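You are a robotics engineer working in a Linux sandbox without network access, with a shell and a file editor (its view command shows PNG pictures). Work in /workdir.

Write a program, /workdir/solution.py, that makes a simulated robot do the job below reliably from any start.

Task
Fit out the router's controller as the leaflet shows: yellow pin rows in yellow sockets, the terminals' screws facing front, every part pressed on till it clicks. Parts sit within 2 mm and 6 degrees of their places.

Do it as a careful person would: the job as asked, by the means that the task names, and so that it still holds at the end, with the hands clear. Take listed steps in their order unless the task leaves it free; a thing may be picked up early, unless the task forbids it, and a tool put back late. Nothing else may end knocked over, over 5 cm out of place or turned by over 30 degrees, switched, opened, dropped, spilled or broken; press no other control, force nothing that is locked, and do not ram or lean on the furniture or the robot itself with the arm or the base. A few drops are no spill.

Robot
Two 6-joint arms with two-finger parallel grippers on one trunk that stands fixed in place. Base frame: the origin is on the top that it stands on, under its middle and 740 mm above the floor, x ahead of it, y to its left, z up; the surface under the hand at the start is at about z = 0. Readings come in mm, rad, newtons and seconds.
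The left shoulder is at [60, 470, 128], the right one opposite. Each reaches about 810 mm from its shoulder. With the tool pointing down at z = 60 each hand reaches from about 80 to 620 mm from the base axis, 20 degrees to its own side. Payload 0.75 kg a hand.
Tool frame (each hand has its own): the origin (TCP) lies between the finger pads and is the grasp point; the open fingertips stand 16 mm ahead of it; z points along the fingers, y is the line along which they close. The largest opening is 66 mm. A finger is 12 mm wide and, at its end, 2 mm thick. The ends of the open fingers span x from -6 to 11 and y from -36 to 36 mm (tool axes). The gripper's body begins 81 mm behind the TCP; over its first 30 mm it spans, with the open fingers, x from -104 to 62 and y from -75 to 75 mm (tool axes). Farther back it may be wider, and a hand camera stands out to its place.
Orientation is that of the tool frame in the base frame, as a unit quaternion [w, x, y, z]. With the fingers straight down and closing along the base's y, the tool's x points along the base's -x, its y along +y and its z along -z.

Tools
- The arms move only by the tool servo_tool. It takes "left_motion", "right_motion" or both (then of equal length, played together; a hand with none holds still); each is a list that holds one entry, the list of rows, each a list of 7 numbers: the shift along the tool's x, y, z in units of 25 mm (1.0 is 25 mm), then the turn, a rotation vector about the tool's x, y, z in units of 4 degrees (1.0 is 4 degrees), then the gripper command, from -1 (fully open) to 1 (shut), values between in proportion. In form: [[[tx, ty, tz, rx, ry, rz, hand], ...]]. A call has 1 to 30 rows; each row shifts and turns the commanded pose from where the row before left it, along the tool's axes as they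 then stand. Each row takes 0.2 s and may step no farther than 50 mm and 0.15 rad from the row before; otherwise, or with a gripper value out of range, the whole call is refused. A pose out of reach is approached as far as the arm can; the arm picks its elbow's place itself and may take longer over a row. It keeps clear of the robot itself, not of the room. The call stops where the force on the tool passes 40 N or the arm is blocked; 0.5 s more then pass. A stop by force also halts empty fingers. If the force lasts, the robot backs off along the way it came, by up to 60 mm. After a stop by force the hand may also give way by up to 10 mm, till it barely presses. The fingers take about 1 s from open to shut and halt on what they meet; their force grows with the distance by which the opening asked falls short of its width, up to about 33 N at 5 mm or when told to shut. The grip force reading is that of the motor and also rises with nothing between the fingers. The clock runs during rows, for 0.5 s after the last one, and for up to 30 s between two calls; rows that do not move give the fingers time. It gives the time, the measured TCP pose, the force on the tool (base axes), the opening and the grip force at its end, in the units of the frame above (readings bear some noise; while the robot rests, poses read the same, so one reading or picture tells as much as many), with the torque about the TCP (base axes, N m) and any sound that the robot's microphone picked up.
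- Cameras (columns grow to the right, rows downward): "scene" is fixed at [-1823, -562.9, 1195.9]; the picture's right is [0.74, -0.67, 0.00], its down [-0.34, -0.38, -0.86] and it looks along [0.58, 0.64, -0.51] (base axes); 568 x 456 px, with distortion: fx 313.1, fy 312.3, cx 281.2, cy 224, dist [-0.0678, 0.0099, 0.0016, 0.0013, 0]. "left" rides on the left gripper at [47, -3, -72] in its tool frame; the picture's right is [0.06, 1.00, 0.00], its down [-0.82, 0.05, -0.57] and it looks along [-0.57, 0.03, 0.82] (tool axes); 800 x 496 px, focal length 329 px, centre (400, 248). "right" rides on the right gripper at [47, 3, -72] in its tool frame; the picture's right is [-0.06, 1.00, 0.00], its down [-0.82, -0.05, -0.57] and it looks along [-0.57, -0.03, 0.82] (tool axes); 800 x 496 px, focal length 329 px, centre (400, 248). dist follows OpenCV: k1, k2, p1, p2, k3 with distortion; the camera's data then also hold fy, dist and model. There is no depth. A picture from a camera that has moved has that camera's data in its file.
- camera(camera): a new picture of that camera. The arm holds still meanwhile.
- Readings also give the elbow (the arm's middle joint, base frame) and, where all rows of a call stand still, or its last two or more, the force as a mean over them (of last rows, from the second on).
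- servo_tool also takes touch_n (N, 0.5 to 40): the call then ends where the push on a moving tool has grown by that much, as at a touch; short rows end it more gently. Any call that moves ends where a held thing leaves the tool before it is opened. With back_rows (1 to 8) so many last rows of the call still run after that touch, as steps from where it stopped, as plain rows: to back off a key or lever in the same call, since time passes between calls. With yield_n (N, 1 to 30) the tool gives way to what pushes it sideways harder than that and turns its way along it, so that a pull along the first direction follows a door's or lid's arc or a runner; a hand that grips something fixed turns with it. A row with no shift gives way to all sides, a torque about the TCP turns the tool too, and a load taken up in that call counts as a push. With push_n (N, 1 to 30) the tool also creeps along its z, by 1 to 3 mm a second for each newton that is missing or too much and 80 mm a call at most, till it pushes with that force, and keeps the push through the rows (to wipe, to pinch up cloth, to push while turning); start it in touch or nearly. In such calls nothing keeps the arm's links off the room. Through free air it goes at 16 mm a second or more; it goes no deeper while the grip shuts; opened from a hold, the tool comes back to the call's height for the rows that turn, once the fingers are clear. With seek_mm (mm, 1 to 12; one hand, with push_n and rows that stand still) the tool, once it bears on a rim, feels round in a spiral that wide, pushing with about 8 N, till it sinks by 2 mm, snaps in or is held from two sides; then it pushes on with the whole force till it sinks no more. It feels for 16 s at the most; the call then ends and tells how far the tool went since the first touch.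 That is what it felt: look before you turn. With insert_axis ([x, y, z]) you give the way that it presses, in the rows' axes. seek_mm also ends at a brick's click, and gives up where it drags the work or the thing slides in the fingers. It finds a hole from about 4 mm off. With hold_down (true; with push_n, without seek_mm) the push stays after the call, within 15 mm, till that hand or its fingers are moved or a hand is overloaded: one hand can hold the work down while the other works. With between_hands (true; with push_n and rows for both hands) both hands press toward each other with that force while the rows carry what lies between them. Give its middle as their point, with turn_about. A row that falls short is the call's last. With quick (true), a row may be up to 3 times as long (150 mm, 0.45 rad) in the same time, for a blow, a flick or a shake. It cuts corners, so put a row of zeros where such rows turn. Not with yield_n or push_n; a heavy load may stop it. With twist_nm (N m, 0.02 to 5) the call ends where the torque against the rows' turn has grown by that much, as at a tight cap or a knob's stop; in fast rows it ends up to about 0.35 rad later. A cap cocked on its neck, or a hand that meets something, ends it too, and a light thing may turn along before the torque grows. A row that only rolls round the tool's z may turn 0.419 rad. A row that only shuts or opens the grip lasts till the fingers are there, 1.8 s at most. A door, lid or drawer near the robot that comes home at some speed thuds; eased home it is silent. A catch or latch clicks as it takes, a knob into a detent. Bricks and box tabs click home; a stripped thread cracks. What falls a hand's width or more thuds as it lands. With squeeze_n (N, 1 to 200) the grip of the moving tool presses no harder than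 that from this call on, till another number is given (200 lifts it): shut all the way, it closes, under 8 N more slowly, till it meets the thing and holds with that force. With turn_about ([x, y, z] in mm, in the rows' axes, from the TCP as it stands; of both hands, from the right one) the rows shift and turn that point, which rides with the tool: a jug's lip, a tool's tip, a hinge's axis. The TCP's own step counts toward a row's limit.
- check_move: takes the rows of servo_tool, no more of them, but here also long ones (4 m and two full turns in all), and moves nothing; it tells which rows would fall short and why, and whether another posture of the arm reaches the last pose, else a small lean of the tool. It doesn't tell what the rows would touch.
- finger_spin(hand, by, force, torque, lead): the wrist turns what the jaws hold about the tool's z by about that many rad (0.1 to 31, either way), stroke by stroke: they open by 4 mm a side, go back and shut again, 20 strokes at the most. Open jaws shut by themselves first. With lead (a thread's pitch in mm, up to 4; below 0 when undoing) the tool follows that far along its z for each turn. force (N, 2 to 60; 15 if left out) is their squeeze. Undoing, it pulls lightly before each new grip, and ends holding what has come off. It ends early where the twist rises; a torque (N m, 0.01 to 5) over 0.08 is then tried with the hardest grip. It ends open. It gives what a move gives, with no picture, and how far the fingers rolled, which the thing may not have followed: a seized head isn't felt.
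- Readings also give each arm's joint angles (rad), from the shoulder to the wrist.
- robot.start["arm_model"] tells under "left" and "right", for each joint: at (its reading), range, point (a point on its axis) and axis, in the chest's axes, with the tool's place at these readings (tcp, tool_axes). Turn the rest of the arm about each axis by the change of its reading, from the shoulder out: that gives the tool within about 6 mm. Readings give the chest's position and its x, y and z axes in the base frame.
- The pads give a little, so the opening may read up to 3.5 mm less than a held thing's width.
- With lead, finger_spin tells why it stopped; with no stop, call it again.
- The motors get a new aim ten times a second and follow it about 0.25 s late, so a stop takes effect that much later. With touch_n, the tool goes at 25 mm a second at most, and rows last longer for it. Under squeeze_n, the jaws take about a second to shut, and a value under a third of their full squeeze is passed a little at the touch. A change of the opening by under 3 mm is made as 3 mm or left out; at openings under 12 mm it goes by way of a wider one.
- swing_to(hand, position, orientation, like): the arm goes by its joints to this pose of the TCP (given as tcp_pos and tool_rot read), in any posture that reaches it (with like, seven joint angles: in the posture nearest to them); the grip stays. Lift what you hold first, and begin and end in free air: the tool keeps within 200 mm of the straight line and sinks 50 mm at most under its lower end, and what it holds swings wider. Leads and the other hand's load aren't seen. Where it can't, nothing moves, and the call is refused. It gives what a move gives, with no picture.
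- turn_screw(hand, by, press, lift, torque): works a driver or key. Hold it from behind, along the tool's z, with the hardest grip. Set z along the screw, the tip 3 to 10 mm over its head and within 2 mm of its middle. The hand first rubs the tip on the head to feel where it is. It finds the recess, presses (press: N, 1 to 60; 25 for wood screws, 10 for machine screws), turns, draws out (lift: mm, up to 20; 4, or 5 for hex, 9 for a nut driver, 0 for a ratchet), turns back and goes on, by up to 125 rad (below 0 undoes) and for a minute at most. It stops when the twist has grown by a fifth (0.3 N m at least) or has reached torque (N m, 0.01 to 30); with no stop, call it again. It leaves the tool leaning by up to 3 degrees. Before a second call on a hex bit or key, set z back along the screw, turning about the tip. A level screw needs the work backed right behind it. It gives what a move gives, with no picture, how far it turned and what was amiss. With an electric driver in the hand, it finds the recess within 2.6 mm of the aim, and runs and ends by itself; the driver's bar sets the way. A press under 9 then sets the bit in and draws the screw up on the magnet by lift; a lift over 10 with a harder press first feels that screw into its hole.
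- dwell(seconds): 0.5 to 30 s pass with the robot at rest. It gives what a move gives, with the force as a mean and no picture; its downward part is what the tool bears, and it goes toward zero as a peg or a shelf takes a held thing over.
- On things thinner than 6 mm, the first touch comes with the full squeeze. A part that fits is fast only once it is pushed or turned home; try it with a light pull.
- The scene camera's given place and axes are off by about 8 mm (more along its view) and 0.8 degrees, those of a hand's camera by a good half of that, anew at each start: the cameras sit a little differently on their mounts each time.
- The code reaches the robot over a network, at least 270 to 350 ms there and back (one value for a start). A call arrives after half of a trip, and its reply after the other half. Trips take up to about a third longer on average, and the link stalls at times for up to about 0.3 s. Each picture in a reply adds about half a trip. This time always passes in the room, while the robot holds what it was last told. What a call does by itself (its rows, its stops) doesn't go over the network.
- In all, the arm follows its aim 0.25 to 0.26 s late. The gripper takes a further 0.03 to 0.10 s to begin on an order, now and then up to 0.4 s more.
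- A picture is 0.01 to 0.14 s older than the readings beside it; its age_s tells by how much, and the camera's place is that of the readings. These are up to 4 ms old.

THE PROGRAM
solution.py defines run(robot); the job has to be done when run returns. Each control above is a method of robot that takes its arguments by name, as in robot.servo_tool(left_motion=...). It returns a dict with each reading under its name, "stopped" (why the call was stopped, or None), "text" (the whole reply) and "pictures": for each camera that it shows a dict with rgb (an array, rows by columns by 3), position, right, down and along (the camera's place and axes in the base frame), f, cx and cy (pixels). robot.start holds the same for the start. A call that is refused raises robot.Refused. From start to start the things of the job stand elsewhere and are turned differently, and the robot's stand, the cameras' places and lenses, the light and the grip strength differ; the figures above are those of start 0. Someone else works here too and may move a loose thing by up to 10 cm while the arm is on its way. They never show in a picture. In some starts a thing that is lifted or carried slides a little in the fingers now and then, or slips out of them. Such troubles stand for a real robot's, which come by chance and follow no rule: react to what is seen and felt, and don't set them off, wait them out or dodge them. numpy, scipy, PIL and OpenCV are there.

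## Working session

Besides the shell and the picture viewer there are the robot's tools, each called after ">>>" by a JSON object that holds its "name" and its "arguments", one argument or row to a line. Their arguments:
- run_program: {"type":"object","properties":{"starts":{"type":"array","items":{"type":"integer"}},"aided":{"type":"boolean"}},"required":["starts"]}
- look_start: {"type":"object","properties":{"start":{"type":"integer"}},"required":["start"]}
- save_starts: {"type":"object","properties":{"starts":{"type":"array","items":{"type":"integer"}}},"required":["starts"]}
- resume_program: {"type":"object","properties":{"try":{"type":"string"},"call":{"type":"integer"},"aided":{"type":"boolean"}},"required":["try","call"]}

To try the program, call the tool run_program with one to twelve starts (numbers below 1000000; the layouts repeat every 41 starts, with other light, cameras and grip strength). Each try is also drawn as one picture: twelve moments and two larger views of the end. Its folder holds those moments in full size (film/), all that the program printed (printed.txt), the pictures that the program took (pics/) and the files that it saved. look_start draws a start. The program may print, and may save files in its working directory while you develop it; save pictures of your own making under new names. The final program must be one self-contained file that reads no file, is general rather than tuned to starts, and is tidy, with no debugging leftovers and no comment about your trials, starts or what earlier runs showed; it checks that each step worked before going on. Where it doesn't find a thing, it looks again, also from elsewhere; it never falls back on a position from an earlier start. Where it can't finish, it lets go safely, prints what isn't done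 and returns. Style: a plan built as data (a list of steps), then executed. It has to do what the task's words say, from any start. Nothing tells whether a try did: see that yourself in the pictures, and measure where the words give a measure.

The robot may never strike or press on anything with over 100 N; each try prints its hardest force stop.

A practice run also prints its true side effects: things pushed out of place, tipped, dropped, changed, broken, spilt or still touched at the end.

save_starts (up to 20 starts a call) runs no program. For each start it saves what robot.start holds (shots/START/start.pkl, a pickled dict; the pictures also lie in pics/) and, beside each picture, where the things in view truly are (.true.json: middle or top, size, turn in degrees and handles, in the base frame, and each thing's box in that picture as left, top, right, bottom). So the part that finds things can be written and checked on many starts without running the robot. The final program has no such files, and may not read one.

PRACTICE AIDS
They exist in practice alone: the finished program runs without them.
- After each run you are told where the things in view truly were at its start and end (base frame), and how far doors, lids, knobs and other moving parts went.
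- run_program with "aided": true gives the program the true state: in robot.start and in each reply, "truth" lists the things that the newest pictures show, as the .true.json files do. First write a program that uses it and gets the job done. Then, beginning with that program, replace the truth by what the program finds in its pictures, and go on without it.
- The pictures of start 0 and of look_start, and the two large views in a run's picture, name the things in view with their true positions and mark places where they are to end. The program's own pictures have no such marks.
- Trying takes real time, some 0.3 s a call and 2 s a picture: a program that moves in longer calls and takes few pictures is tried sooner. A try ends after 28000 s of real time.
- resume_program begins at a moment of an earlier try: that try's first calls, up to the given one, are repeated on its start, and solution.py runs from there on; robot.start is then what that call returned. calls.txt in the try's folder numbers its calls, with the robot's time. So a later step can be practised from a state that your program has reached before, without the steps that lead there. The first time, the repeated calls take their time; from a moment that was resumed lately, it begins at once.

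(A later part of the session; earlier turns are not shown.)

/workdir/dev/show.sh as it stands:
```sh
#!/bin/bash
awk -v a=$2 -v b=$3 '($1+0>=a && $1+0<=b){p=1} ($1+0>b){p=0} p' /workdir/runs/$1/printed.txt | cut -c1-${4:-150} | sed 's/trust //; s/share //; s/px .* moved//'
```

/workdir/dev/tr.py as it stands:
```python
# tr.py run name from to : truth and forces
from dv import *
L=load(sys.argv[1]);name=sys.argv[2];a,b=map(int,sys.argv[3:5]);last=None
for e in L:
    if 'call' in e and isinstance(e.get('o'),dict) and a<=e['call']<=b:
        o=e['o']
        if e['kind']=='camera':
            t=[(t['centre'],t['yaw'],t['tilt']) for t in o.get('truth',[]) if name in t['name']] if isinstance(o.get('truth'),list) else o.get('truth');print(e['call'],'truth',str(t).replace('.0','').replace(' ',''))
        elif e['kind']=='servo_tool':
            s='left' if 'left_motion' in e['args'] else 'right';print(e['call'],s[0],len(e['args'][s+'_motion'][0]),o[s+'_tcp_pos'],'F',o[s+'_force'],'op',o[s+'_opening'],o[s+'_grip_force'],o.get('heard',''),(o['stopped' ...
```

View /tmp/v/o.png

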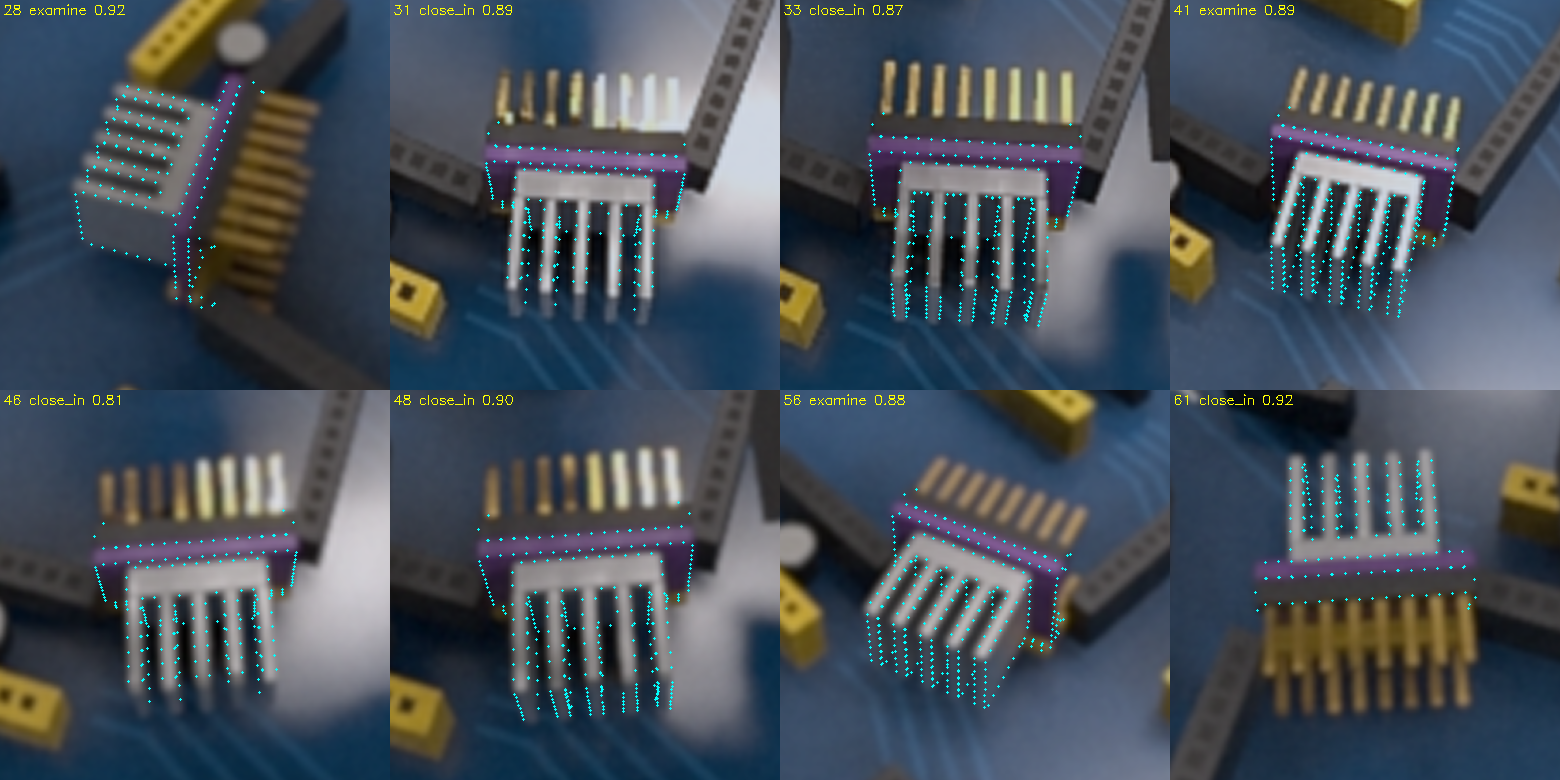

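```bash
cd /workdir/dev; export OMP_NUM_THREADS=1 OPENBLAS_NUM_THREADS=1; ./show.sh 036_start23 262 430 170 | grep -E "PICK|gripped|examine|inspect|Back"; python3 tr.py 036_start23 driver 120 430 | grep -E "truth|stopped" | grep -E "\[3[23][0-9],-[0-9]+,[12]|stopped" | sed -E 's/.*(\(\[3[23][0-9],-[0-9]{1,2},[12][0-9]\],[-0-9]+,[0-9]+\)).*/\1/' | uniq | cut -c1-150 | head -60
```

```text
267 examine driver 0.83 1.00 moved [0.6, 1.1, 0.3, -31.2, 75.8, 17.3]
267 PICK driver side right cost 6.43 at [327.0, -15.0, 22.0] tilt 78.56 width 20.3 opening 24.8 lean 26.65
274 gripped opening 19.7 width 20.3 miss [0.01, 0.26, -0.73]
Backing off: the right arm was held up.
280 examine driver 0.82 1.00 moved [0.7, -0.1, 4.8, 5.0, 4.1, -0.9]
280 PICK driver side right cost 5.1 at [328.0, -15.0, 23.0] tilt 72.52 width 20.3 opening 28.8 lean 32.61
287 gripped opening 19.7 width 20.3 miss [0.36, 0.48, 0.05]
Backing off: the right arm was held up.
293 examine driver 0.85 1.00 moved [-1.3, 0.4, 4.4, -4.5, 2.1, 1.0]
293 PICK driver side right cost 6.14 at [328.0, -17.0, 22.0] tilt 75.41 width 20.3 opening 24.8 lean 29.6
302 gripped opening 19.7 width 20.3 miss [-0.17, 0.58, -0.72]
Backing off: the right arm was held up.
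308 examine driver 0.90 1.00 moved [-1.3, 2.3, 5.2, 9.3, 3.9, 0.2]
308 PICK driver side right cost 5.89 at [328.0, -16.0, 23.0] tilt 64.73 width 20.3 opening 28.8 lean 40.39
318 gripped opening 19.7 width 20.3 miss [0.18, -1.67, -1.74]
Backing off: the right arm was held up.
325 examine driver 0.93 1.00 moved [-3.8, 1.3, 3.9, 1.4, 8.3, 4.4]
325 PICK driver side right cost 7.01 at [326.0, -15.0, 22.0] tilt 61.33 width 14.2 opening 18.7 lean 4.25
332 gripped opening 13.0 width 14.2 miss [0.38, 1.22, -0.38]
Backing off: the right arm was held up.
338 examine driver 0.47 1.00 moved [-8.8, -4.9, 7.2, -22.5, 27.3, 28.7]
340 examine driver 0.91 1.00 moved [7.8, 5.9, -2.6, 22.5, -32.5, -29.3]
340 PICK driver side right cost 5.85 at [329.0, -16.0, 23.0] tilt 64.24 width 14.2 opening 18.7 lean 11.27
346 gripped opening 13.2 width 14.2 miss [-0.35, -0.39, -0.32]
Backing off: the right arm was held up.
352 examine driver 0.92 1.00 moved [-0.6, -0.6, 6.1, 3.4, 1.9, -0.9]
352 PICK driver side left cost 6.9 at [328.0, -16.0, 24.0] tilt 60.01 width 20.3 opening 24.8 lean 2.62
360 gripped opening 19.7 width 20.3 miss [-1.06, -0.62, 0.09]
Backing off: the left arm was held up.
366 examine driver 0.96 1.00 moved [-1.2, 1.1, 4.5, -15.8, -7.3, 0.1]
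366 PICK driver side right cost 5.52 at [326.0, -13.0, 22.0] tilt 79.5 width 14.2 opening 22.7 lean 5.4
Backing off: the driver is not as expected.
376 examine driver 0.78 1.00 moved [-0.4, 1.9, -4.9, -0.6, -2.9, -1.5]
376 PICK driver side right cost 6.08 at [326.0, -12.0, 19.0] tilt 81.98 width 14.2 opening 18.7 lean 8.85
382 gripped opening 13.0 width 14.2 miss [-0.52, -0.97, 0.94]
Backing off: the right arm was held up.
388 examine driver 0.89 1.00 moved [0.8, -1.3, 6.2, 21.1, 9.5, -0.5]
388 PICK driver side left cost 8.93 at [330.0, -16.0, 24.0] tilt 58.16 width 20.3 opening 24.8 lean 2.62
398 gripped opening 19.7 width 20.3 miss [-1.02, -0.46, 0.45]
Backing off: the left arm was held up.
404 examine driver 0.95 1.00 moved [-0.5, 2.6, 5.4, -15.4, -7.6, 0.3]
404 PICK driver side right cost 7.47 at [326.0, -14.0, 23.0] tilt 74.49 width 14.2 opening 18.7 lean 2.45
412 gripped opening 13.2 width 14.2 miss [-0.47, -0.44, -0.6]
Backing off: the right arm was held up.
418 examine driver 0.92 1.00 moved [-0.2, -1.3, 6.8, 23.1, 10.1, -0.2]
418 PICK driver side right cost 3.09 at [330.0, -17.0, 25.0] tilt 49.46 width 11.1 opening 25.1 lean 34.53
427 gripped opening 12.2 width 11.1 miss [0.84, 0.03, -0.95]
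429 inspect driver 0.75 0.70  [0.5, -0.3, 1.1, -0.7, 1.1, 0.8]
122 l 10 [329.8, -17.4, 75.9] F [-1.6, 2.3, -0.2] op 0.0 22.8  stopped in row 8 (left hand): the held thing left the tool; the commanded pose is now t
([328,-12,18],136,100)
139 r 10 [330.3, -20.4, 67.2] F [-4.0, -6.2, -1.7] op 0.0 22.7  stopped in row 6 (right hand): the held thing left the tool; the commanded pose is now
([329,-14,20],-82,79)
151 r 10 [330.2, -14.9, 70.9] F [2.7, 5.8, 1.6] op 0.0 22.5  stopped in row 5 (right hand): the held thing left the tool; the commanded pose is now th
([329,-14,21],-78,77)
275 r 10 [329.6, -26.5, 65.6] F [-6.0, -6.4, -2.0] op 0.0 22.6  stopped in row 5 (right hand): the held thing left the tool; the commanded pose is now
([329,-15,21],-75,72)
288 r 10 [329.6, -24.5, 70.1] F [-6.3, -7.7, -2.7] op 0.0 22.5  stopped in row 6 (right hand): the held thing left the tool; the commanded pose is now
([330,-15,21],-73,68)
303 r 10 [331.9, -29.5, 65.0] F [-4.9, -5.2, -0.8] op 0.0 20.0  stopped in row 6 (right hand): the held thing left the tool; the commanded pose is now
([330,-16,21],-73,66)
319 r 10 [330.0, -25.4, 68.8] F [-3.3, -4.1, -1.2] op 0.0 22.6  stopped in row 7 (right hand): the held thing left the tool; the commanded pose is now
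([330,-16,21],-74,65)
333 r 10 [328.1, -5.7, 73.0] F [4.0, 7.5, 1.3] op 0.0 20.8  stopped in row 5 (right hand): the held thing left the tool; the commanded pose is now the
([330,-16,21],-73,65)
347 r 10 [329.1, -15.2, 72.0] F [0.9, 1.0, 0.4] op 0.0 22.9  stopped in row 5 (right hand): the held thing left the tool; the commanded pose is now th
([330,-16,22],-72,61)
361 l 10 [332.4, -26.9, 68.6] F [6.8, -11.8, 2.8] op 0.0 22.5  stopped in row 5 (left hand): the held thing left the tool; the commanded pose is now t
([329,-14,21],-82,79)
383 r 10 [327.0, -6.0, 75.5] F [3.4, 7.5, 1.5] op 0.0 22.3  stopped in row 6 (right hand): the held thing left the tool; the commanded pose is now the
([330,-17,22],-70,56)
399 l 10 [333.0, -30.3, 62.8] F [4.7, -7.5, 2.4] op 0.0 20.8  stopped in row 5 (left hand): the held thing left the tool; the commanded pose is now th
([329,-15,22],-73,73)
413 r 10 [330.3, -11.7, 76.6] F [3.5, 6.2, 1.2] op 0.0 21.4  stopped in row 6 (right hand): the held thing left the tool; the commanded pose is now th
([330,-17,22],-69,50)
```

```bash
cd /workdir/dev; export OMP_NUM_THREADS=1 OPENBLAS_NUM_THREADS=1; ./show.sh 036_start21 42 56 170; python3 tr.py 036_start21 driver 44 56 | cut -c1-250;  ./show.sh 036_start21 229 310 170; python3 ov.py 036_start21 c390 239 254 256 258 278 280 283 285
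```

```text
44 examine driver 0.73 1.00 moved [-0.6, -3.3, 0.1, 0.3, -0.6, -0.5]
44 PICK driver side left cost 2.07 at [158.0, 384.0, 11.0] tilt 179.38 width 20.3 opening 34.3 lean 30.5
47 close_in driver 0.77 1.00 moved [-0.0, -0.2, 0.1, 0.5, 0.0, 0.1]
49 close_in driver 0.78 1.00 moved [-0.1, 0.0, 0.2, -0.2, -0.0, 0.3]
Backing off: the left arm was held up.
55 examine driver 0.96 1.00 moved [-1.6, -3.0, 3.7, -20.0, 12.0, -3.7]
55 PICK driver side left cost 1.29 at [304.0, 155.0, 11.0] tilt 63.11 width 20.3 opening 34.3 lean 26.91
44 truth [([308,157,11],74,63),([162,387,11],85,180),([390,89,11],-176,180)]
45 l 14 [279.7, 390.4, 270.4] F [0.2, 0.4, 1.3] op 33.9 0.0  
46 l 26 [157.1, 357.7, 52.6] F [-0.4, -1.7, -0.9] op 33.9 0.0  
47 truth [([308,157,11],74,63),([162,387,11],85,180),([390,89,11],-176,180)]
48 l 8 [158.5, 367.0, 36.2] F [1.0, 0.1, -1.0] op 33.9 0.0  
49 truth [([308,157,11],74,63),([162,387,11],85,180),([390,89,11],-176,180)]
50 l 8 [158.3, 368.6, 34.2] F [0.3, -2.5, 5.3] op 33.9 0.0  
51 l 10 [156.6, 351.8, 63.9] F [0.0, -1.7, -1.5] op 33.9 0.0  
53 l 13 [290.9, 180.7, 113.0] F [2.3, -3.5, 1.3] op 65.9 0.1  
54 l 8 [290.1, 181.9, 68.1] F [1.7, -2.6, 1.2] op 65.9 0.1  
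55 truth [([308,157,11],74,63),([162,387,11],85,180),([390,89,11],-176,180)]
56 l 13 [313.6, 177.3, 55.4] F [-1.4, 0.9, -1.5] op 33.9 0.0  
229 board edges 0.78 covered False moved [-0.2, -1.1, 0.3, 0.2, -0.3, 0.1]
229 check module 0.53 1.00 moved [0.0, 0.2, 0.8, 1.9, 1.3, 0.3]
229 STANDS module stands [0.82, -1.28, 1.92]
Done: fit the processor module.
231 examine relay 0.84 1.00 moved [1.4, 3.7, -0.8, 89.7, -30.4, -1.2]
231 PICK relay side left cost 0.62 at [143.0, 245.0, 9.0] tilt 90.61 width 19.7 opening 33.7 lean 14.39
233 close_in relay 0.83 1.00 moved [-1.2, -0.3, 1.0, -0.6, -0.3, 0.1]
235 close_in relay 0.90 1.00 moved [0.3, -0.1, 0.5, 0.5, 0.5, 0.1]
237 gripped opening 18.8 width 19.7 miss [0.02, -0.6, -0.48]
239 inspect relay 0.80 0.88  [0.9, 0.0, -0.2, -0.1, 1.4, -0.3]
239 PASS relay side right cost 1.81 width 15.6 opening 29.6
242 inspect relay 0.47 0.88  [0.0, -0.0, 0.0, -0.0, 0.0, -0.0]
244 close_in relay 0.90 1.00 moved [-1.6, 0.5, -5.7, 0.6, -0.3, -0.1]
246 close_in relay 0.71 1.00 moved [-0.1, 0.3, -0.1, -0.0, -0.7, 0.1]
248 close_in relay 0.49 1.00 moved [-0.1, 0.2, 0.5, -0.1, 0.2, 0.1]
250 gripped opening 14.8 width 15.6 miss [0.38, 0.38, 0.64]
254 inspect relay 0.29 0.87  [-0.2, -0.0, 0.5, -0.2, 0.1, 0.3]
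254 SEAT relay side right cost 1.48 y 66.0 opening 29.8 tool [0.1, -5.4, 29.2, -118.9, -119.6, -15.5]
256 board edges 0.74 covered False moved [4.7, -1.8, 2.5, 0.1, -0.3, -0.1]
256 inspect relay 0.00 0.88  [1.7, -0.1, 1.0, -0.1, 2.3, 0.2]
Backing off: the relay is not in the hand as expected.
258 inspect relay 0.00 0.88  [1.0, -0.1, 0.5, -0.0, 0.1, 0.0]
While backing off, the relay is not in the hand as expected.
258 SEAT relay side right cost 1.48 y 66.0 opening 29.8 tool [0.1, -5.4, 29.2, -118.9, -119.6, -15.5]
260 board edges 0.77 covered False moved [4.6, -2.0, 2.5, 0.1, -0.3, -0.1]
260 inspect relay 0.03 0.87  [1.8, 0.0, 0.1, 0.2, -3.0, -0.2]
Backing off: the relay is not in the hand as expected.
263 inspect relay 0.01 0.87  [-0.0, -0.0, -0.0, 0.0, 0.0, -0.0]
While backing off, the relay is not in the hand as expected.
263 PUT relay side right place [330.0, -120.0, 0.0, 0.0, 0.0, 31.0]
270 examine relay 0.94 1.00 moved [-0.5, -1.0, 2.8, 0.4, -0.5, -179.9]
270 PICK relay side right cost 0.49 at [330.0, -121.0, 15.0] tilt 0.0 width 15.6 opening 29.6 lean 15.0
272 close_in relay 0.81 1.00 moved [-2.2, -0.4, 3.2, 0.1, -0.0, -0.6]
274 close_in relay 0.70 1.00 moved [0.8, -0.0, -1.8, -0.1, 0.0, 0.3]
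276 gripped opening 14.8 width 15.6 miss [-0.44, 0.07, -0.19]
278 inspect relay 0.86 0.88  [0.5, 0.1, 0.0, 0.0, 0.7, -0.0]
278 SEAT relay side right cost 1.47 y 66.0 opening 29.8 tool [-0.1, -6.8, 29.2, -119.7, -119.7, -15.0]
281 board edges 0.75 covered False moved [4.5, -1.8, 2.6, 0.1, -0.2, -0.1]
281 inspect relay 0.06 0.88  [2.2, -0.1, 0.2, -0.1, -0.9, 0.0]
Backing off: the relay is not in the hand as expected.
283 inspect relay 0.03 0.87  [2.1, -0.0, -0.7, -0.0, -2.5, 0.1]
While backing off, the relay is not in the hand as expected.
283 SEAT relay side right cost 1.47 y 66.0 opening 29.8 tool [-0.1, -6.8, 29.2, -119.7, -119.7, -15.0]
285 board edges 0.77 covered False moved [4.8, -1.9, 2.6, 0.1, -0.3, -0.1]
285 inspect relay 0.02 0.88  [2.3, -0.1, 0.4, -0.1, 0.1, -0.1]
Backing off: the relay is not in the hand as expected.
287 inspect relay 0.03 0.88  [2.1, -0.1, 0.2, -0.1, -1.1, 0.0]
While backing off, the relay is not in the hand as expected.
287 PUT relay side right place [330.0, -120.0, 0.0, 0.0, 0.0, 31.0]
294 examine relay 0.89 1.00 moved [-1.6, 0.1, 1.8, -0.5, -0.5, 0.5]
294 PICK relay side right cost 0.49 at [328.0, -120.0, 14.0] tilt 0.0 width 15.6 opening 29.6 lean 15.0
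296 close_in relay 0.93 1.00 moved [0.3, 0.2, -0.3, 0.1, -0.0, 0.4]
298 close_in relay 0.82 1.00 moved [-0.1, 0.1, -0.2, -0.0, -0.0, -0.0]
301 gripped opening 14.8 width 15.6 miss [-0.31, 1.06, 0.36]
303 inspect relay 0.65 0.89  [-0.2, 0.1, 0.4, -0.1, 0.8, 0.2]
303 SEAT relay side right cost 1.52 y 66.0 opening 29.8 tool [0.1, -1.2, 30.6, -118.9, 118.5, 16.5]
306 board edges 0.76 covered False moved [3.9, -1.5, 2.9, -0.1, -0.4, -0.1]
306 inspect relay 0.25 0.89  [0.0, 0.0, 0.0, 0.0, 0.0, 0.0]
306 gauge miss [-5.02, 1.53, 23.9] worst 5.3 tilt 0.09
308 board edges 0.71 covered False moved [-0.2, -0.1, 0.2, -0.0, -0.1, -0.1]
308 inspect relay 0.24 0.89  [0.0, -0.0, 0.0, -0.0, -0.0, 0.0]
308 gauge miss [-2.0, -1.13, 9.47] worst 2.31 tilt 0.14
```

View /tmp/v/o.png

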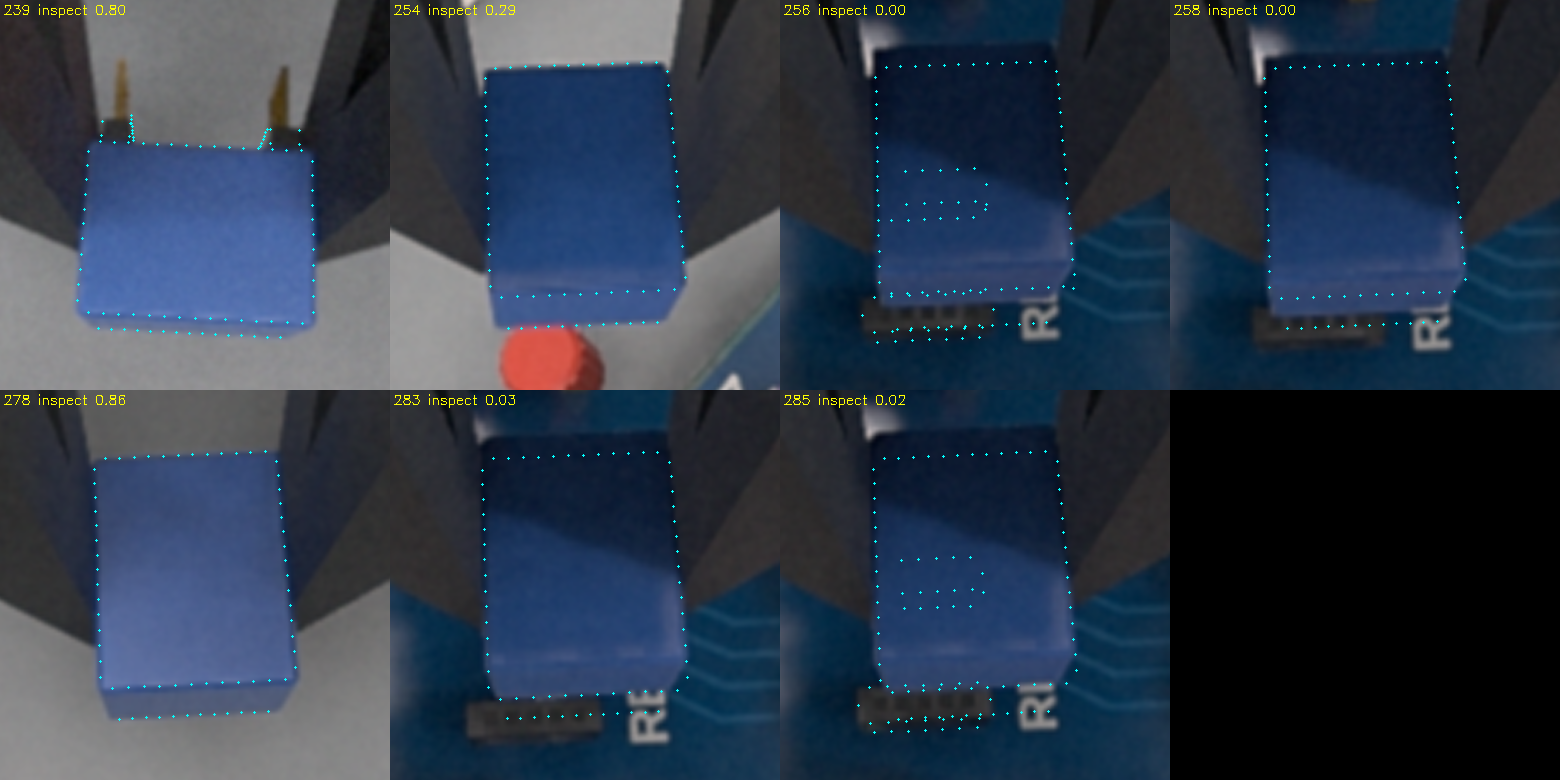

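```bash
cd /workdir/dev; export OMP_NUM_THREADS=1 OPENBLAS_NUM_THREADS=1; cat src/e_find.py; ./show.sh 036_start23 528 660 230 | cut -c1-230 | sed -E 's/board \[[^]]*\]//; s/(dri|mod|rel|mot|pow|cov|fan|kno)\[[^]]*\][0-9.]+ ?//g'; python3 tr.py 036_start23 fuse 528 640 | grep truth | cut -d' ' -f2- | uniq -c
```

```text
# ---------------------------------------------------------------- finding things in a picture

class Shot:
    """A picture from one hand's camera, with that arm's joint readings."""

    def __init__(self, side, q, opening, rgb):
        self.side, self.q, self.opening, self.rgb = side, q, opening, rgb
        self.image = self.index = self.tool = self.camera = self.bodies = self.hidden = None
        self.plain = np.ones((HEIGHT, WIDTH), np.float32)

    def develop(self, grey):
        self.image = cv2.GaussianBlur(self.rgb.astype(np.float32) * (128 / grey).astype(np.float32), (0, 0), .6)
        self.index = colour_index(self.image)

    def place(self, tool, mount, others=NOTHING):
        """Set where the picture was taken from, and which bodies besides the fingers stand in the view."""
        self.tool, self.camera = tool, tool @ mount
        self.bodies = np.concatenate([apply(tool, finger_outline(self.opening)), others])
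        self.hidden = self.covered(self.bodies, 1).astype(np.uint8)

    def fit(self, shape, T, covariance, reaches, others=NOTHING, start=None):
        return fit(shape, T, covariance, self.image, self.camera, Solids(np.concatenate([self.bodies, others])),
                   self.plain, reaches, start)

    def pixels(self, points):
        return project(apply(inv(self.camera), points))

    def ground(self, pixels, height):
        """Where the sight lines through these pixels meet a level plane."""
        rays = sight_lines(np.asarray(pixels, float)) @ self.camera[:3, :3].T
        return self.camera[:3, 3] + rays * (height - self.camera[2, 3]) / np.minimum(rays[..., 2:], -.05)

    def covered(self, corners, grow=0):
        """Mask of the pixels that these bodies cover."""
        mask = np.zeros((HEIGHT, WIDTH), np.uint8)
        for body in apply(inv(self.camera), np.reshape(corners, (-1, 8, 3))):
            front, behind = body[body[:, 2] > 3], body[body[:, 2] <= 3]
            if len(front):
                cuts = [a + (b - a) * (a[2] - 3) / (a[2] - b[2]) for a in front for b in behind]
                outline = np.clip(project(np.array([*front, *cuts])), -2e4, 2e4).round().astype(np.int32)
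                cv2.fillConvexPoly(mask, cv2.convexHull(outline), 1)
        return cv2.dilate(mask, np.ones((2 * grow + 1, 2 * grow + 1), np.uint8)) > 0


def find_plate(shots, suits, size, height, turns, near=-100., far=700.):
    """The best place for a level rectangle of one colour: its pose on the table, and how well it matches."""
    pitch, corner = 4., np.array([-100., -600.])
    grid = np.stack(np.meshgrid(np.arange(200), np.arange(300), indexing='ij'), -1) * pitch + corner
    total, count = 0, 0
    for shot in shots:
        points = apply(inv(shot.camera), np.dstack([grid, np.full(grid.shape[:2], height)]))
        at = project(points)
        seen = in_frame(at) & (points[..., 2] > 20) & (sample(shot.hidden, at, cv2.INTER_NEAREST) == 0)
        total, count = total + (2 * sample(cv2.blur(suits[shot.index], (3, 3)), at) - 1) * seen, count + seen
    plan = (total / np.maximum(count, 1)).astype(np.float32)
    reach = int(norm(np.array(size)) / 2 / pitch) + 6
    cells = np.stack(np.meshgrid(*[np.arange(-reach, reach + 1)] * 2, indexing='ij'), -1) * pitch
    best = (-1., None)
    for turn in turns:
        outside = (np.abs(cells @ rz(turn)[:2, :2]) - np.array(size) / 2).max(2)
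        inner, ring = outside < 0, (outside > 0) & (outside < 20)
        score = cv2.filter2D(plan, -1, (inner * 1. - ring) / (inner.sum() + ring.sum()), borderType=cv2.BORDER_CONSTANT)
        score[(grid[..., 0] < near) | (grid[..., 0] > far)] = -.5
        cell = np.unravel_index(score.argmax(), score.shape)
        if score[cell] > best[0]:
            best = (float(score[cell]), pose(rz(turn), (*grid[cell], 0)))
    return best[::-1]
528 SEATED clicked True
529 board edges 0.68 covered False moved [1.6, 0.2, 2.4, 0.1, -0.2, -0.0]
529 check relay 0.74 1.00 moved [-0.0, -0.4, 0.5, 0.2, -1.2, 0.3]
529 STANDS relay stands [0.5, -1.2, -0.19]
Done: fit the relay.
532 examine fuse 0.94 1.00 moved [0.2, 1.0, -1.5, -158.2, 83.6, 4.1]
532 PICK fuse side left cost 6.14 at [85.0, 88.0, 0.0] tilt 87.51 width 19.1 opening 33.1 lean 32.5
535 close_in fuse 0.17 1.00 moved [-1.1, 0.8, 0.8, -0.6, 5.4, 0.1]
Backing off: the fuse is not as expected.
537 examine fuse 0.00 1.00 moved [7.7, -4.4, 6.8, 7.0, -47.6, -85.6]
Backing off: the fuse is not where it was.
539 search  cov[340,-3
541 search  cov[340,-3
543 examine fuse 0.35 1.00 moved [0.1, -0.4, 0.8, -0.4, -0.8, 0.4]
546 examine fuse 0.00 1.00 moved [11.0, -6.0, 10.7, -40.7, 144.4, -60.3]
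Backing off: the fuse is not where it was.
548 search  cov[340,-3
552 search  cov[340,-3
555 examine fuse 0.37 1.00 moved [-0.4, 1.9, -1.4, 159.0, -83.3, -9.2]
558 examine fuse 0.14 1.00 moved [-1.4, 1.7, -0.6, -0.6, -0.8, -0.4]
Backing off: the fuse is not where it was.
560 search  cov[340,-3
563 search  cov[340,-3
566 examine fuse 0.00 1.00 moved [-1.6, 9.3, 7.5, 60.1, -53.0, -22.4]
Backing off: the fuse is not where it was.
568 search  cov[340,-3
571 search  cov[340,-3
574 search  cov[340,-3
577 search  cov[340,-3
580 search  cov[340,-3
584 search  cov[340,-3
586 search  cov[340,-3
589 search  cov[340,-3
592 search  mot[365,21
594 search  mot[365,21
597 search  mot[365,21
600 search  mot[365,21
603 examine fuse 0.00 1.00 moved [7.6, 0.2, 6.7, -53.2, 132.3, -39.5]
Backing off: the fuse is not where it was.
606 search  mot[365,21
608 search  mot[365,21
610 search  mot[365,21
613 search  mot[365,21
617 search  mot[365,21
621 search  mot[365,21
624 examine fuse 0.76 1.00 moved [-1.2, 5.0, -2.4, -0.1, -0.8, 3.2]
624 PICK fuse side left cost 6.07 at [85.0, 88.0, 0.0] tilt 87.4 width 19.1 opening 33.1 lean 32.6
627 close_in fuse 0.23 1.00 moved [-1.1, 1.1, 0.9, -0.3, 5.5, -0.2]
629 close_in fuse 0.33 1.00 moved [-0.2, -0.4, -0.3, 0.1, 0.6, 0.1]
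634 gripped opening 18.0 width 19.1 miss [0.29, 0.16, -1.92]
636 inspect fuse 0.11 0.91  [-0.4, -0.1, -0.4, -0.4, -0.7, 0.0]
Backing off: the fuse is not in the hand as expected.
638 inspect fuse 0.09 0.92  [-0.0, -0.0, -0.0, -0.0, 0.0, -0.0]
While backing off, the fuse is not in the hand as expected.
638 PASS fuse side right cost 0.31 width 5.1 opening 19.1
640 inspect fuse 0.82 0.90  [-0.6, -0.1, -0.8, 0.3, -4.7, 0.1]
642 close_in fuse 0.83 1.00 moved [-1.2, 0.9, -3.1, 0.8, -0.1, -0.5]
644 close_in fuse 0.73 1.00 moved [0.6, 0.3, -0.0, 0.0, -0.0, -0.2]
646 close_in fuse 0.72 1.00 moved [0.2, 0.2, -0.3, -0.1, -0.3, 0.0]
650 gripped opening 4.3 width 5.1 miss [0.07, 0.03, -0.82]
654 inspect fuse 0.75 0.77  [-0.4, -0.2, -0.1, 0.8, 0.6, -0.3]
654 SEAT fuse side right cost 0.0 y -41.0 opening 19.3 tool [-0.1, -1.9, 26.8, 126.8, 126.2, 0.0]
659 board edges 0.69 covered False moved [1.9, -0.8, 1.6, 0.3, -0.2, -0.2]
660 board edges 0.88 covered False moved [0.6, 2.3, 1.3, 0.4, -0.3, 0.2]
660 witness fuse 0.50 0.37 moved [-0.0, -1.4, -1.2, -0.2, 0.1, 0.3]
660 gauge miss [-0.81, 0.81, 27.4] worst 1.16 tilt 0.06
      1 truth []
     15 truth [([87,88,2],-118,87)]
      9 truth []
      6 truth [([87,88,2],-118,87)]
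      2 truth []
      4 truth [([87,88,2],-118,87)]
      2 truth [([86,87,41],-117,86)]
      1 truth [([282,104,161],-30,41)]
```

```bash
cd /workdir/dev; export OMP_NUM_THREADS=1 OPENBLAS_NUM_THREADS=1; python3 ov.py 036_start23 c310 532 535 537 543 546 555 558 624 627 636
```

```text
(no output)
```

View /tmp/v/o.png

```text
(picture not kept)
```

```bash
cd /workdir/dev; cat src/f_search.py; cat src/h_scene.py
```

```text
def sweep(shape, shot, centre, turns, span, cells, keep):
    """Try the shape's colours in each of the given turns around a point: the best few distinct poses."""
    eye = shot.camera[:3, 3]
    far, z = norm(centre - eye), unit(centre - eye)
    x = unit(np.cross(shot.camera[:3, 1], z))
    axes = np.array([x, np.cross(z, x), z])
    pitch = shape.radius / cells
    extra = int(span / pitch) + 1

    def rays(n):
        g = np.arange(-n, n + 1) * pitch / far
        return np.dstack([*np.meshgrid(g, g), np.ones((2 * n + 1, 2 * n + 1))]) @ axes

    at = shot.pixels(eye + far * cv2.resize(rays(cells + extra), None, fx=2, fy=2))
    index, materials = colour_index(sample(shot.image, at)), np.unique(shape.material[:-1])
    seen = in_frame(at, 0) * (1 - sample(shot.hidden, at, cv2.INTER_NEAREST)) * sample(shot.plain, at)
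    maps = np.array([cv2.resize(MERIT[m][index] * seen, None, fx=.5, fy=.5, interpolation=cv2.INTER_AREA)
                     for m in materials])
    windows = np.lib.stride_tricks.sliding_window_view(maps, (2 * cells + 1,) * 2, axis=(1, 2))
    windows = windows.transpose(1, 2, 0, 3, 4).reshape((2 * extra + 1) ** 2, -1)
    lines = rays(cells).reshape(-1, 3)
    labels = np.array([shape.material[shape.cast(shape.middle - far * z @ R, lines @ R)[1]] for R in turns])
    scores = (labels[:, None] == materials[:, None]).reshape(len(turns), -1).astype(np.float32) @ windows.T
    found = []
    for i in np.argsort(-scores.max(1)):
        if len(found) < keep and all(np.trace(turns[i].T @ T[:3, :3]) < 2.9 for T in found):
            down, across = np.array(divmod(scores[i].argmax(), 2 * extra + 1)) - extra
            found.append(pose(turns[i], centre + (across * axes[0] + down * axes[1]) * pitch - turns[i] @ shape.middle))
    return found


def painted(shape, T, shot, pixels):
    """The material that the shape shows at these pixels, -1 beside it."""
    view = inv(T) @ shot.camera
    return shape.material[shape.cast(view[:3, 3], sight_lines(pixels) @ view[:3, :3].T)[1]]


def patch(shape, T, shot):
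    """Pixels around the shape, the colour of each (-1 where it is out of sight) and the area that each stands for."""
    at = np.clip(shot.pixels(apply(T, shape.points)), -400, 1200)
    low, high = at.min(0).astype(int), at.max(0).astype(int) + 2
    stride = 1 + int((high - low).max() / 110)
    pixels = np.mgrid[low[0]:high[0]:stride, low[1]:high[1]:stride].reshape(2, -1).T
    u, v = np.clip(pixels, 0, [WIDTH - 1, HEIGHT - 1]).T
    return pixels, np.where(in_frame(pixels, 0) & (shot.hidden[v, u] == 0), shot.index[v, u], -1), stride ** 2


def agreement(shape, T, shot):
    """How well the picture's colours bear the pose out, the area in view (pixels), and its share of the whole."""
    pixels, colours, area = patch(shape, T, shot)
    material = painted(shape, T, shot, pixels)
    on = (material >= 0) & (colours >= 0)
    weights = area * shot.plain[pixels[on, 1], pixels[on, 0]]
    return MERIT[material[on], colours[on]] @ weights, weights.sum(), on.sum() / max((material >= 0).sum(), 1)


def resting_turns(sides, yaw_step):
    """Orientations with a face (sides 1), an edge (2) or a corner (3) downward."""
    turns = []
    for down in np.array(list(np.ndindex(3, 3, 3))) - 1.:
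        if np.abs(down).sum() in sides:
            across = unit(np.cross(down, [.3, .5, .81]))
            lying = np.array([across, np.cross(across, unit(down)), -unit(down)])
            turns += [rz(a) @ lying for a in range(0, 360, yaw_step)]
    return np.array(turns)


FLAT, LEANING = resting_turns((1,), 10), resting_turns((2, 3), 15)
STANDING = np.array([rz(a) for a in range(0, 360, 5)])
NEARBY = np.array([rot(np.radians(7) * (np.array(d) - 2)) for d in np.ndindex(5, 5, 5)])


def lean(T):
    """The smallest turn that would lay one of the thing's faces level."""
    axis = T[:3, np.abs(T[2, :3]).argmax()]
    swing = np.cross(axis * np.sign(axis[2]), UP)
    return unit(swing) * np.arcsin(min(norm(swing), 1))


class Sighting:
    """A part's pose fitted to one picture, and how well the picture bears it out."""

    def __init__(self, kind, shot, T, covariance, start=None, others=NOTHING, reach=14):
        shape = kind.shape
        self.distance = norm(apply(T, shape.middle) - shot.camera[:3, 3])
        first = int(np.clip(shape.radius * FOCAL / self.distance / 11, 4, reach))
        self.T, _, edges = shot.fit(shape, T, covariance, (*range(first, 2, -2), 3, 2, 2, 2), others, start)
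        merit, area, self.share = agreement(shape, self.T, shot)
        self.score = merit * (1 + .8 * edges)
        self.match = np.clip(merit / (area + 20) / kind.vivid, 0, 1)
        self.trust = edges * self.match * min(.4 + .75 * self.share, 1)


# ---------------------------------------------------------------- what lies on the table

PLATES = {'board': (BOARD, 'board', (124, 190), 10, range(-12, 13, 4)),
          'mat': (MAT, 'mat', (170, 190), 10, range(-12, 13, 4)),
          'cover': (KINDS['cover'].shape, 'cream', (88, 196), 3, range(0, 180, 5))}
BOARD_HULL = np.concatenate([BOARD.corners[:-20],
                             [block(*slab(12.2, 24.4, 10, 18.6, y)) + [-50, 0, 0] for y in (68, 24, -20, -66)]])
LEAFLET_HULL = np.array([[[x, y, z] for z, xs in ((0, (0, 193)), (266, (134, 140)))
                          for x in xs for y in (-211, 211)]], float)


class Part:
    """One of the kit's parts. socket is the seating that it was last let go at; seat is set once it is home."""

    def __init__(self, kind, sighting=None):
        self.kind, self.facing = kind, 0.
        self.socket = self.seat = None
        self.failures, self.passes, self.tamps, self.tried = 0, 0, 0, []
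        self.T = self.found_at = self.distance = self.trust = None
        if sighting:
            self.update(sighting)

    def update(self, sighting):
        self.T, self.distance, self.trust = sighting.T, sighting.distance, sighting.trust

    def face(self, shot):
        """Weigh up on which side a terminal's screws show, and turn its pose round if they are on the other."""
        shape, turned = self.kind.shape, self.T @ pose(rz(180))
        pixels, colours, area = patch(shape, self.T, shot)
        bare = SUITS[MATERIAL[self.kind.colours[0]], colours]
        for sign, T in ((1, self.T), (-1, turned)):
            screws = (painted(shape, T, shot, pixels) == MATERIAL['screw']) & (colours >= 0)
            self.facing += sign * area * (.7 - bare[screws]).sum() / 20
        if self.facing < 0:
            self.T, self.facing = turned, -self.facing

    def doubt(self, side, grasp):
        """What speaks against a grasp because much the same one has been tried on this part before."""
        return 1.5 * sum(side == other and gap(T, grasp.T)[1] < 20 for other, T in self.tried)

    @property
    def centre(self):
        return apply(self.T, self.kind.shape.middle)

    @property
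    def hull(self):
        return apply(self.T, self.kind.hull)


class Scene:
    """The fixtures and the parts, as the pictures have shown them."""

    def __init__(self):
        self.calibration = Calibration()
        self.mounts, self.greys, self.parts, self.mistaken = {}, {}, [], []
        self.leaflet = None

    def fixture(self, name):
        return self.calibration.mark(name) if name in self.calibration.marks else None

    def goal(self, seating):
        return self.fixture('board') @ seating.seat.T @ seating.twin

    def obstacles(self, *without):
        bodies = [apply(T, hull) for T, hull in ((self.fixture('board'), BOARD_HULL), (self.fixture('mat'), MAT.corners),
                                                 (self.leaflet, LEAFLET_HULL)) if T is not None]
        return np.concatenate([NOTHING] + bodies + [part.hull for part in self.parts if part not in without])

    def ground(self, point):
        for name, half in (('board', (62, 95)), ('mat', (85, 95))):
            T = self.fixture(name)
            if T is not None and (np.abs(apply(inv(T), point)[:2]) < half).all():
                return 10.
        return 0.

    def place(self, shot, others=NOTHING):
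        shot.place(self.calibration.tool(shot.side, shot.q), self.mounts[shot.side], others)

    def sight(self, name, shot, T, covariance, reaches):
        """Fit a flat thing to a picture and, if it is borne out, let it improve the calibration."""
        shape = PLATES[name][0]
        others = np.concatenate([NOTHING] + [part.hull for part in self.parts if part.kind.shape is not shape])
        turns = (0, 180) if name == 'cover' else (0,)
        fits = [shot.fit(shape, T @ pose(rz(a)), covariance, reaches, others) for a in turns]
        T, covariance, edges = max(fits, key=lambda found: found[2])
        if edges < .5 or np.trace(covariance[:3, :3]) > 2:
            return None
        self.calibration.note(name, shape, shot, T, covariance)
        return T

    def calibrate(self, shots):
        """Find board, mat and cover in the pictures and fit the arms' errors to them."""
        self.calibration.sightings.clear()
        for shot in shots:
            self.place(shot)
            for name, (_, colour, size, height, turns) in PLATES.items():
                T, score = find_plate([shot], SUITS[MATERIAL[colour]], size, height, turns)
                if score > (.55 if name == 'cover' else .3):
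                    self.sight(name, shot, T, spread(15, 3), (12, 12, 9, 7, 5, 3, 2, 2))
        for _ in range(2):
            self.calibration.solve(6)
            self.calibration.sightings.clear()
            for shot in shots:
                self.place(shot)
                for name in list(self.calibration.marks):
                    self.sight(name, shot, self.fixture(name), spread(8, 2), (9, 6, 4, 3, 2, 2))
        self.calibration.solve(4)
        for shot in shots:
            self.place(shot)

    def find_leaflet(self, shots):
        """The leaflet's foot looks like the wall's, so the best line at each distance is tried and the outline decides."""
        paper = np.maximum(SUITS[MATERIAL['cream']], 1 - GROUND)
        found = []
        for near in np.arange(self.fixture('board')[0, 3] + 70, 640, 45):
            T, score = find_plate(shots, paper, (36, 420), 0, range(-24, 25, 2), near, near + 45)
            T = T @ shift(-18) @ SHEET_LEAN
            for reach in (9, 6, 4):
                for shot in shots:
                    T = shot.fit(SHEET, T, spread([3, 3, .1], [.03, .03, .8]), (reach,))[0]
            edges = [shot.fit(SHEET, T, spread(4, 1), (8, 5, 3, 2))[2] for shot in shots]
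            found.append((np.mean(np.sort(edges)[-3:]) + .3 * score, T @ inv(SHEET_LEAN)))
        self.leaflet = max(found, key=lambda pair: pair[0])[1]

    def rest(self, kind, T, shot):
        """Slide a pose along the line of sight till the part lies on what is under it, and level it if it nearly is."""
        middle = kind.shape.middle
        if kind.stands or norm(lean(T)) < .25:
            T = nudge(T, np.r_[0, 0, 0, lean(T)], apply(T, middle))
        ray = apply(T, middle) - shot.camera[:3, 3]
        lowest = apply(T, kind.hull)[..., 2].min()
        raised, low = (shift(*(ray * (height - lowest) / min(ray[2], -20))) @ T for height in (10, 0))
        return raised if self.ground(apply(raised, middle)) else low

    def locate(self, kind, shot, centre, former=None, effort=1):
        """Search a picture for a part's pose near a point; with more effort, also around the runners-up."""
        shape, found = kind.shape, []

        def weigh(starts):
            for T in starts:
                seen = Sighting(kind, shot, self.rest(kind, T, shot), spread(3, 2 if kind.stands else 7), T)
                seen.score *= 1 - .15 * np.clip((np.degrees(norm(lean(seen.T))) - 12) / 8, 0, 1) - .04 * (seen.T[2, 2] < -.9)
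                found.append(seen)
            return max(found, key=lambda seen: seen.score)

        starts = [] if former is None else [former]
        if kind.stands:
            best = weigh(starts + sweep(shape, shot, centre, STANDING, 16, 24 if kind.name == 'cover' else 12, 5))
            return weigh([best.T, best.T @ pose(rz(180))])
        best = weigh(starts + sweep(shape, shot, centre, FLAT, 14, 12, 6)
                     + sweep(shape, shot, centre, LEANING, 14, 12, 1 + 2 * effort))
        tried = []
        for _ in range(effort):
            fresh = [seen for seen in found if all(gap(seen.T, T)[1] > 12 for T in tried)]
            if not fresh or (tried and best.trust > .7):
                break
            tried.append(max(fresh, key=lambda seen: seen.score).T)
            best = weigh(sweep(shape, shot, apply(tried[-1], shape.middle), NEARBY @ tried[-1][:3, :3], 4, 17, 3))
        return best

    def spots(self, kind, shot, masked):
        """Where patches of a part's colours lie that nothing known accounts for."""
        mask = np.isin(LIKELIEST[shot.index], [MATERIAL[colour] for colour in kind.colours]) & ~masked
        count, labels = cv2.connectedComponents(cv2.dilate(mask.astype(np.uint8), np.ones((5, 5), np.uint8)))
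        areas, us, vs = (np.bincount(labels[mask], weights, count) for weights in (None, columns, rows))
        found = []
        for i in np.flatnonzero(areas > 12):
            pixel = np.array([us[i], vs[i]]) / areas[i]
            point = shot.ground(pixel, self.ground(shot.ground(pixel, 20)) + (14 if kind.stands else 9))
            far = norm(point - shot.camera[:3, 3])
            size = areas[i] * (far / FOCAL) ** 2
            if kind.area < size < 5 * kind.shape.radius ** 2 and -40 < point[0] < 660 and abs(point[1]) < 500 and far < 520:
                found.append(point)
        return found

    def board_mask(self, shot, kind, board):
        """The pixels where the board itself has a part's colours."""
        alike = {'black': list(COLOURS), 'green': ['teal'], 'red': ['orange']}.get(kind.colours[0], [])
        alike += ['gold', 'yellow', 'orange'] * bool({'yellow', 'orange'} & set(kind.colours)) + list(kind.colours)
        pieces = np.isin(BOARD.material[:-1], [MATERIAL[m] for m in alike])
        pieces &= (BOARD.half[:, 0] < 25) | (kind.colours[0] == 'black')
        return shot.covered(apply(board, BOARD.corners[pieces]), 4)

    def loose(self, kind=None):
        return [part for part in self.parts if not part.seat and kind in (None, part.kind)]

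    def open_seats(self, kind):
        return [seat for seat in SEATS if seat.kind is kind and all(part.seat is not seat for part in self.parts)]

    def notice(self, shot, least=.15):
        """Add the parts that a picture shows for the first time, or better than before."""
        fixed = shot.covered(np.concatenate([apply(self.leaflet, LEAFLET_HULL), STAND]), 3) | (shot.hidden > 0)
        for kind in filter(self.open_seats, KINDS.values()):
            known = shot.covered([body for part in self.parts if part.trust > .65 or part.seat for body in part.hull], 4)
            complete = sum(part.trust > .65 for part in self.loose(kind)) >= len(self.open_seats(kind))
            for point in self.spots(kind, shot, fixed | known | self.board_mask(shot, kind, self.fixture('board'))):
                part = Part(kind, self.locate(kind, shot, point))
                doubtful = complete or any(other.kind is kind and norm(other.centre - part.centre) < 15
                                           for other in self.mistaken)
                rivals = [other for other in self.parts if norm(other.centre - part.centre) < 13 + 7 * (other.kind is kind)]
                if part.trust > max([.55 if doubtful else least] + [2 if other.seat else other.trust for other in rivals]):
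                    self.parts = [other for other in self.parts if other not in rivals] + [part]
        for kind in KINDS.values():
            ranked, wanted = sorted(self.loose(kind), key=lambda part: -part.trust), len(self.open_seats(kind))
            spare = ranked[wanted + any(part.trust < .6 for part in ranked[:wanted]):]
            self.parts = [part for part in self.parts if part not in spare or (wanted and part.trust > .55)]

    def follow(self, part, shot, covariance, span, others=NOTHING, turns=(EYE,)):
        """A fresh sighting of a part that is near where it was thought to be, perhaps after one of some turns."""
        shape, cells = part.kind.shape, 26 if part.kind.name == 'cover' else 17
        found = [Sighting(part.kind, shot, part.T, covariance, None, others)]
        for T in sweep(shape, shot, part.centre, [R @ part.T[:3, :3] for R in turns], span, cells, min(len(turns), 3)):
            moved = apply(shift(*apply(T, shape.middle) - part.centre), others)
            found.append(Sighting(part.kind, shot, part.T if len(turns) == 1 else T, covariance, T, moved))
        return max(found, key=lambda seen: seen.score)
```

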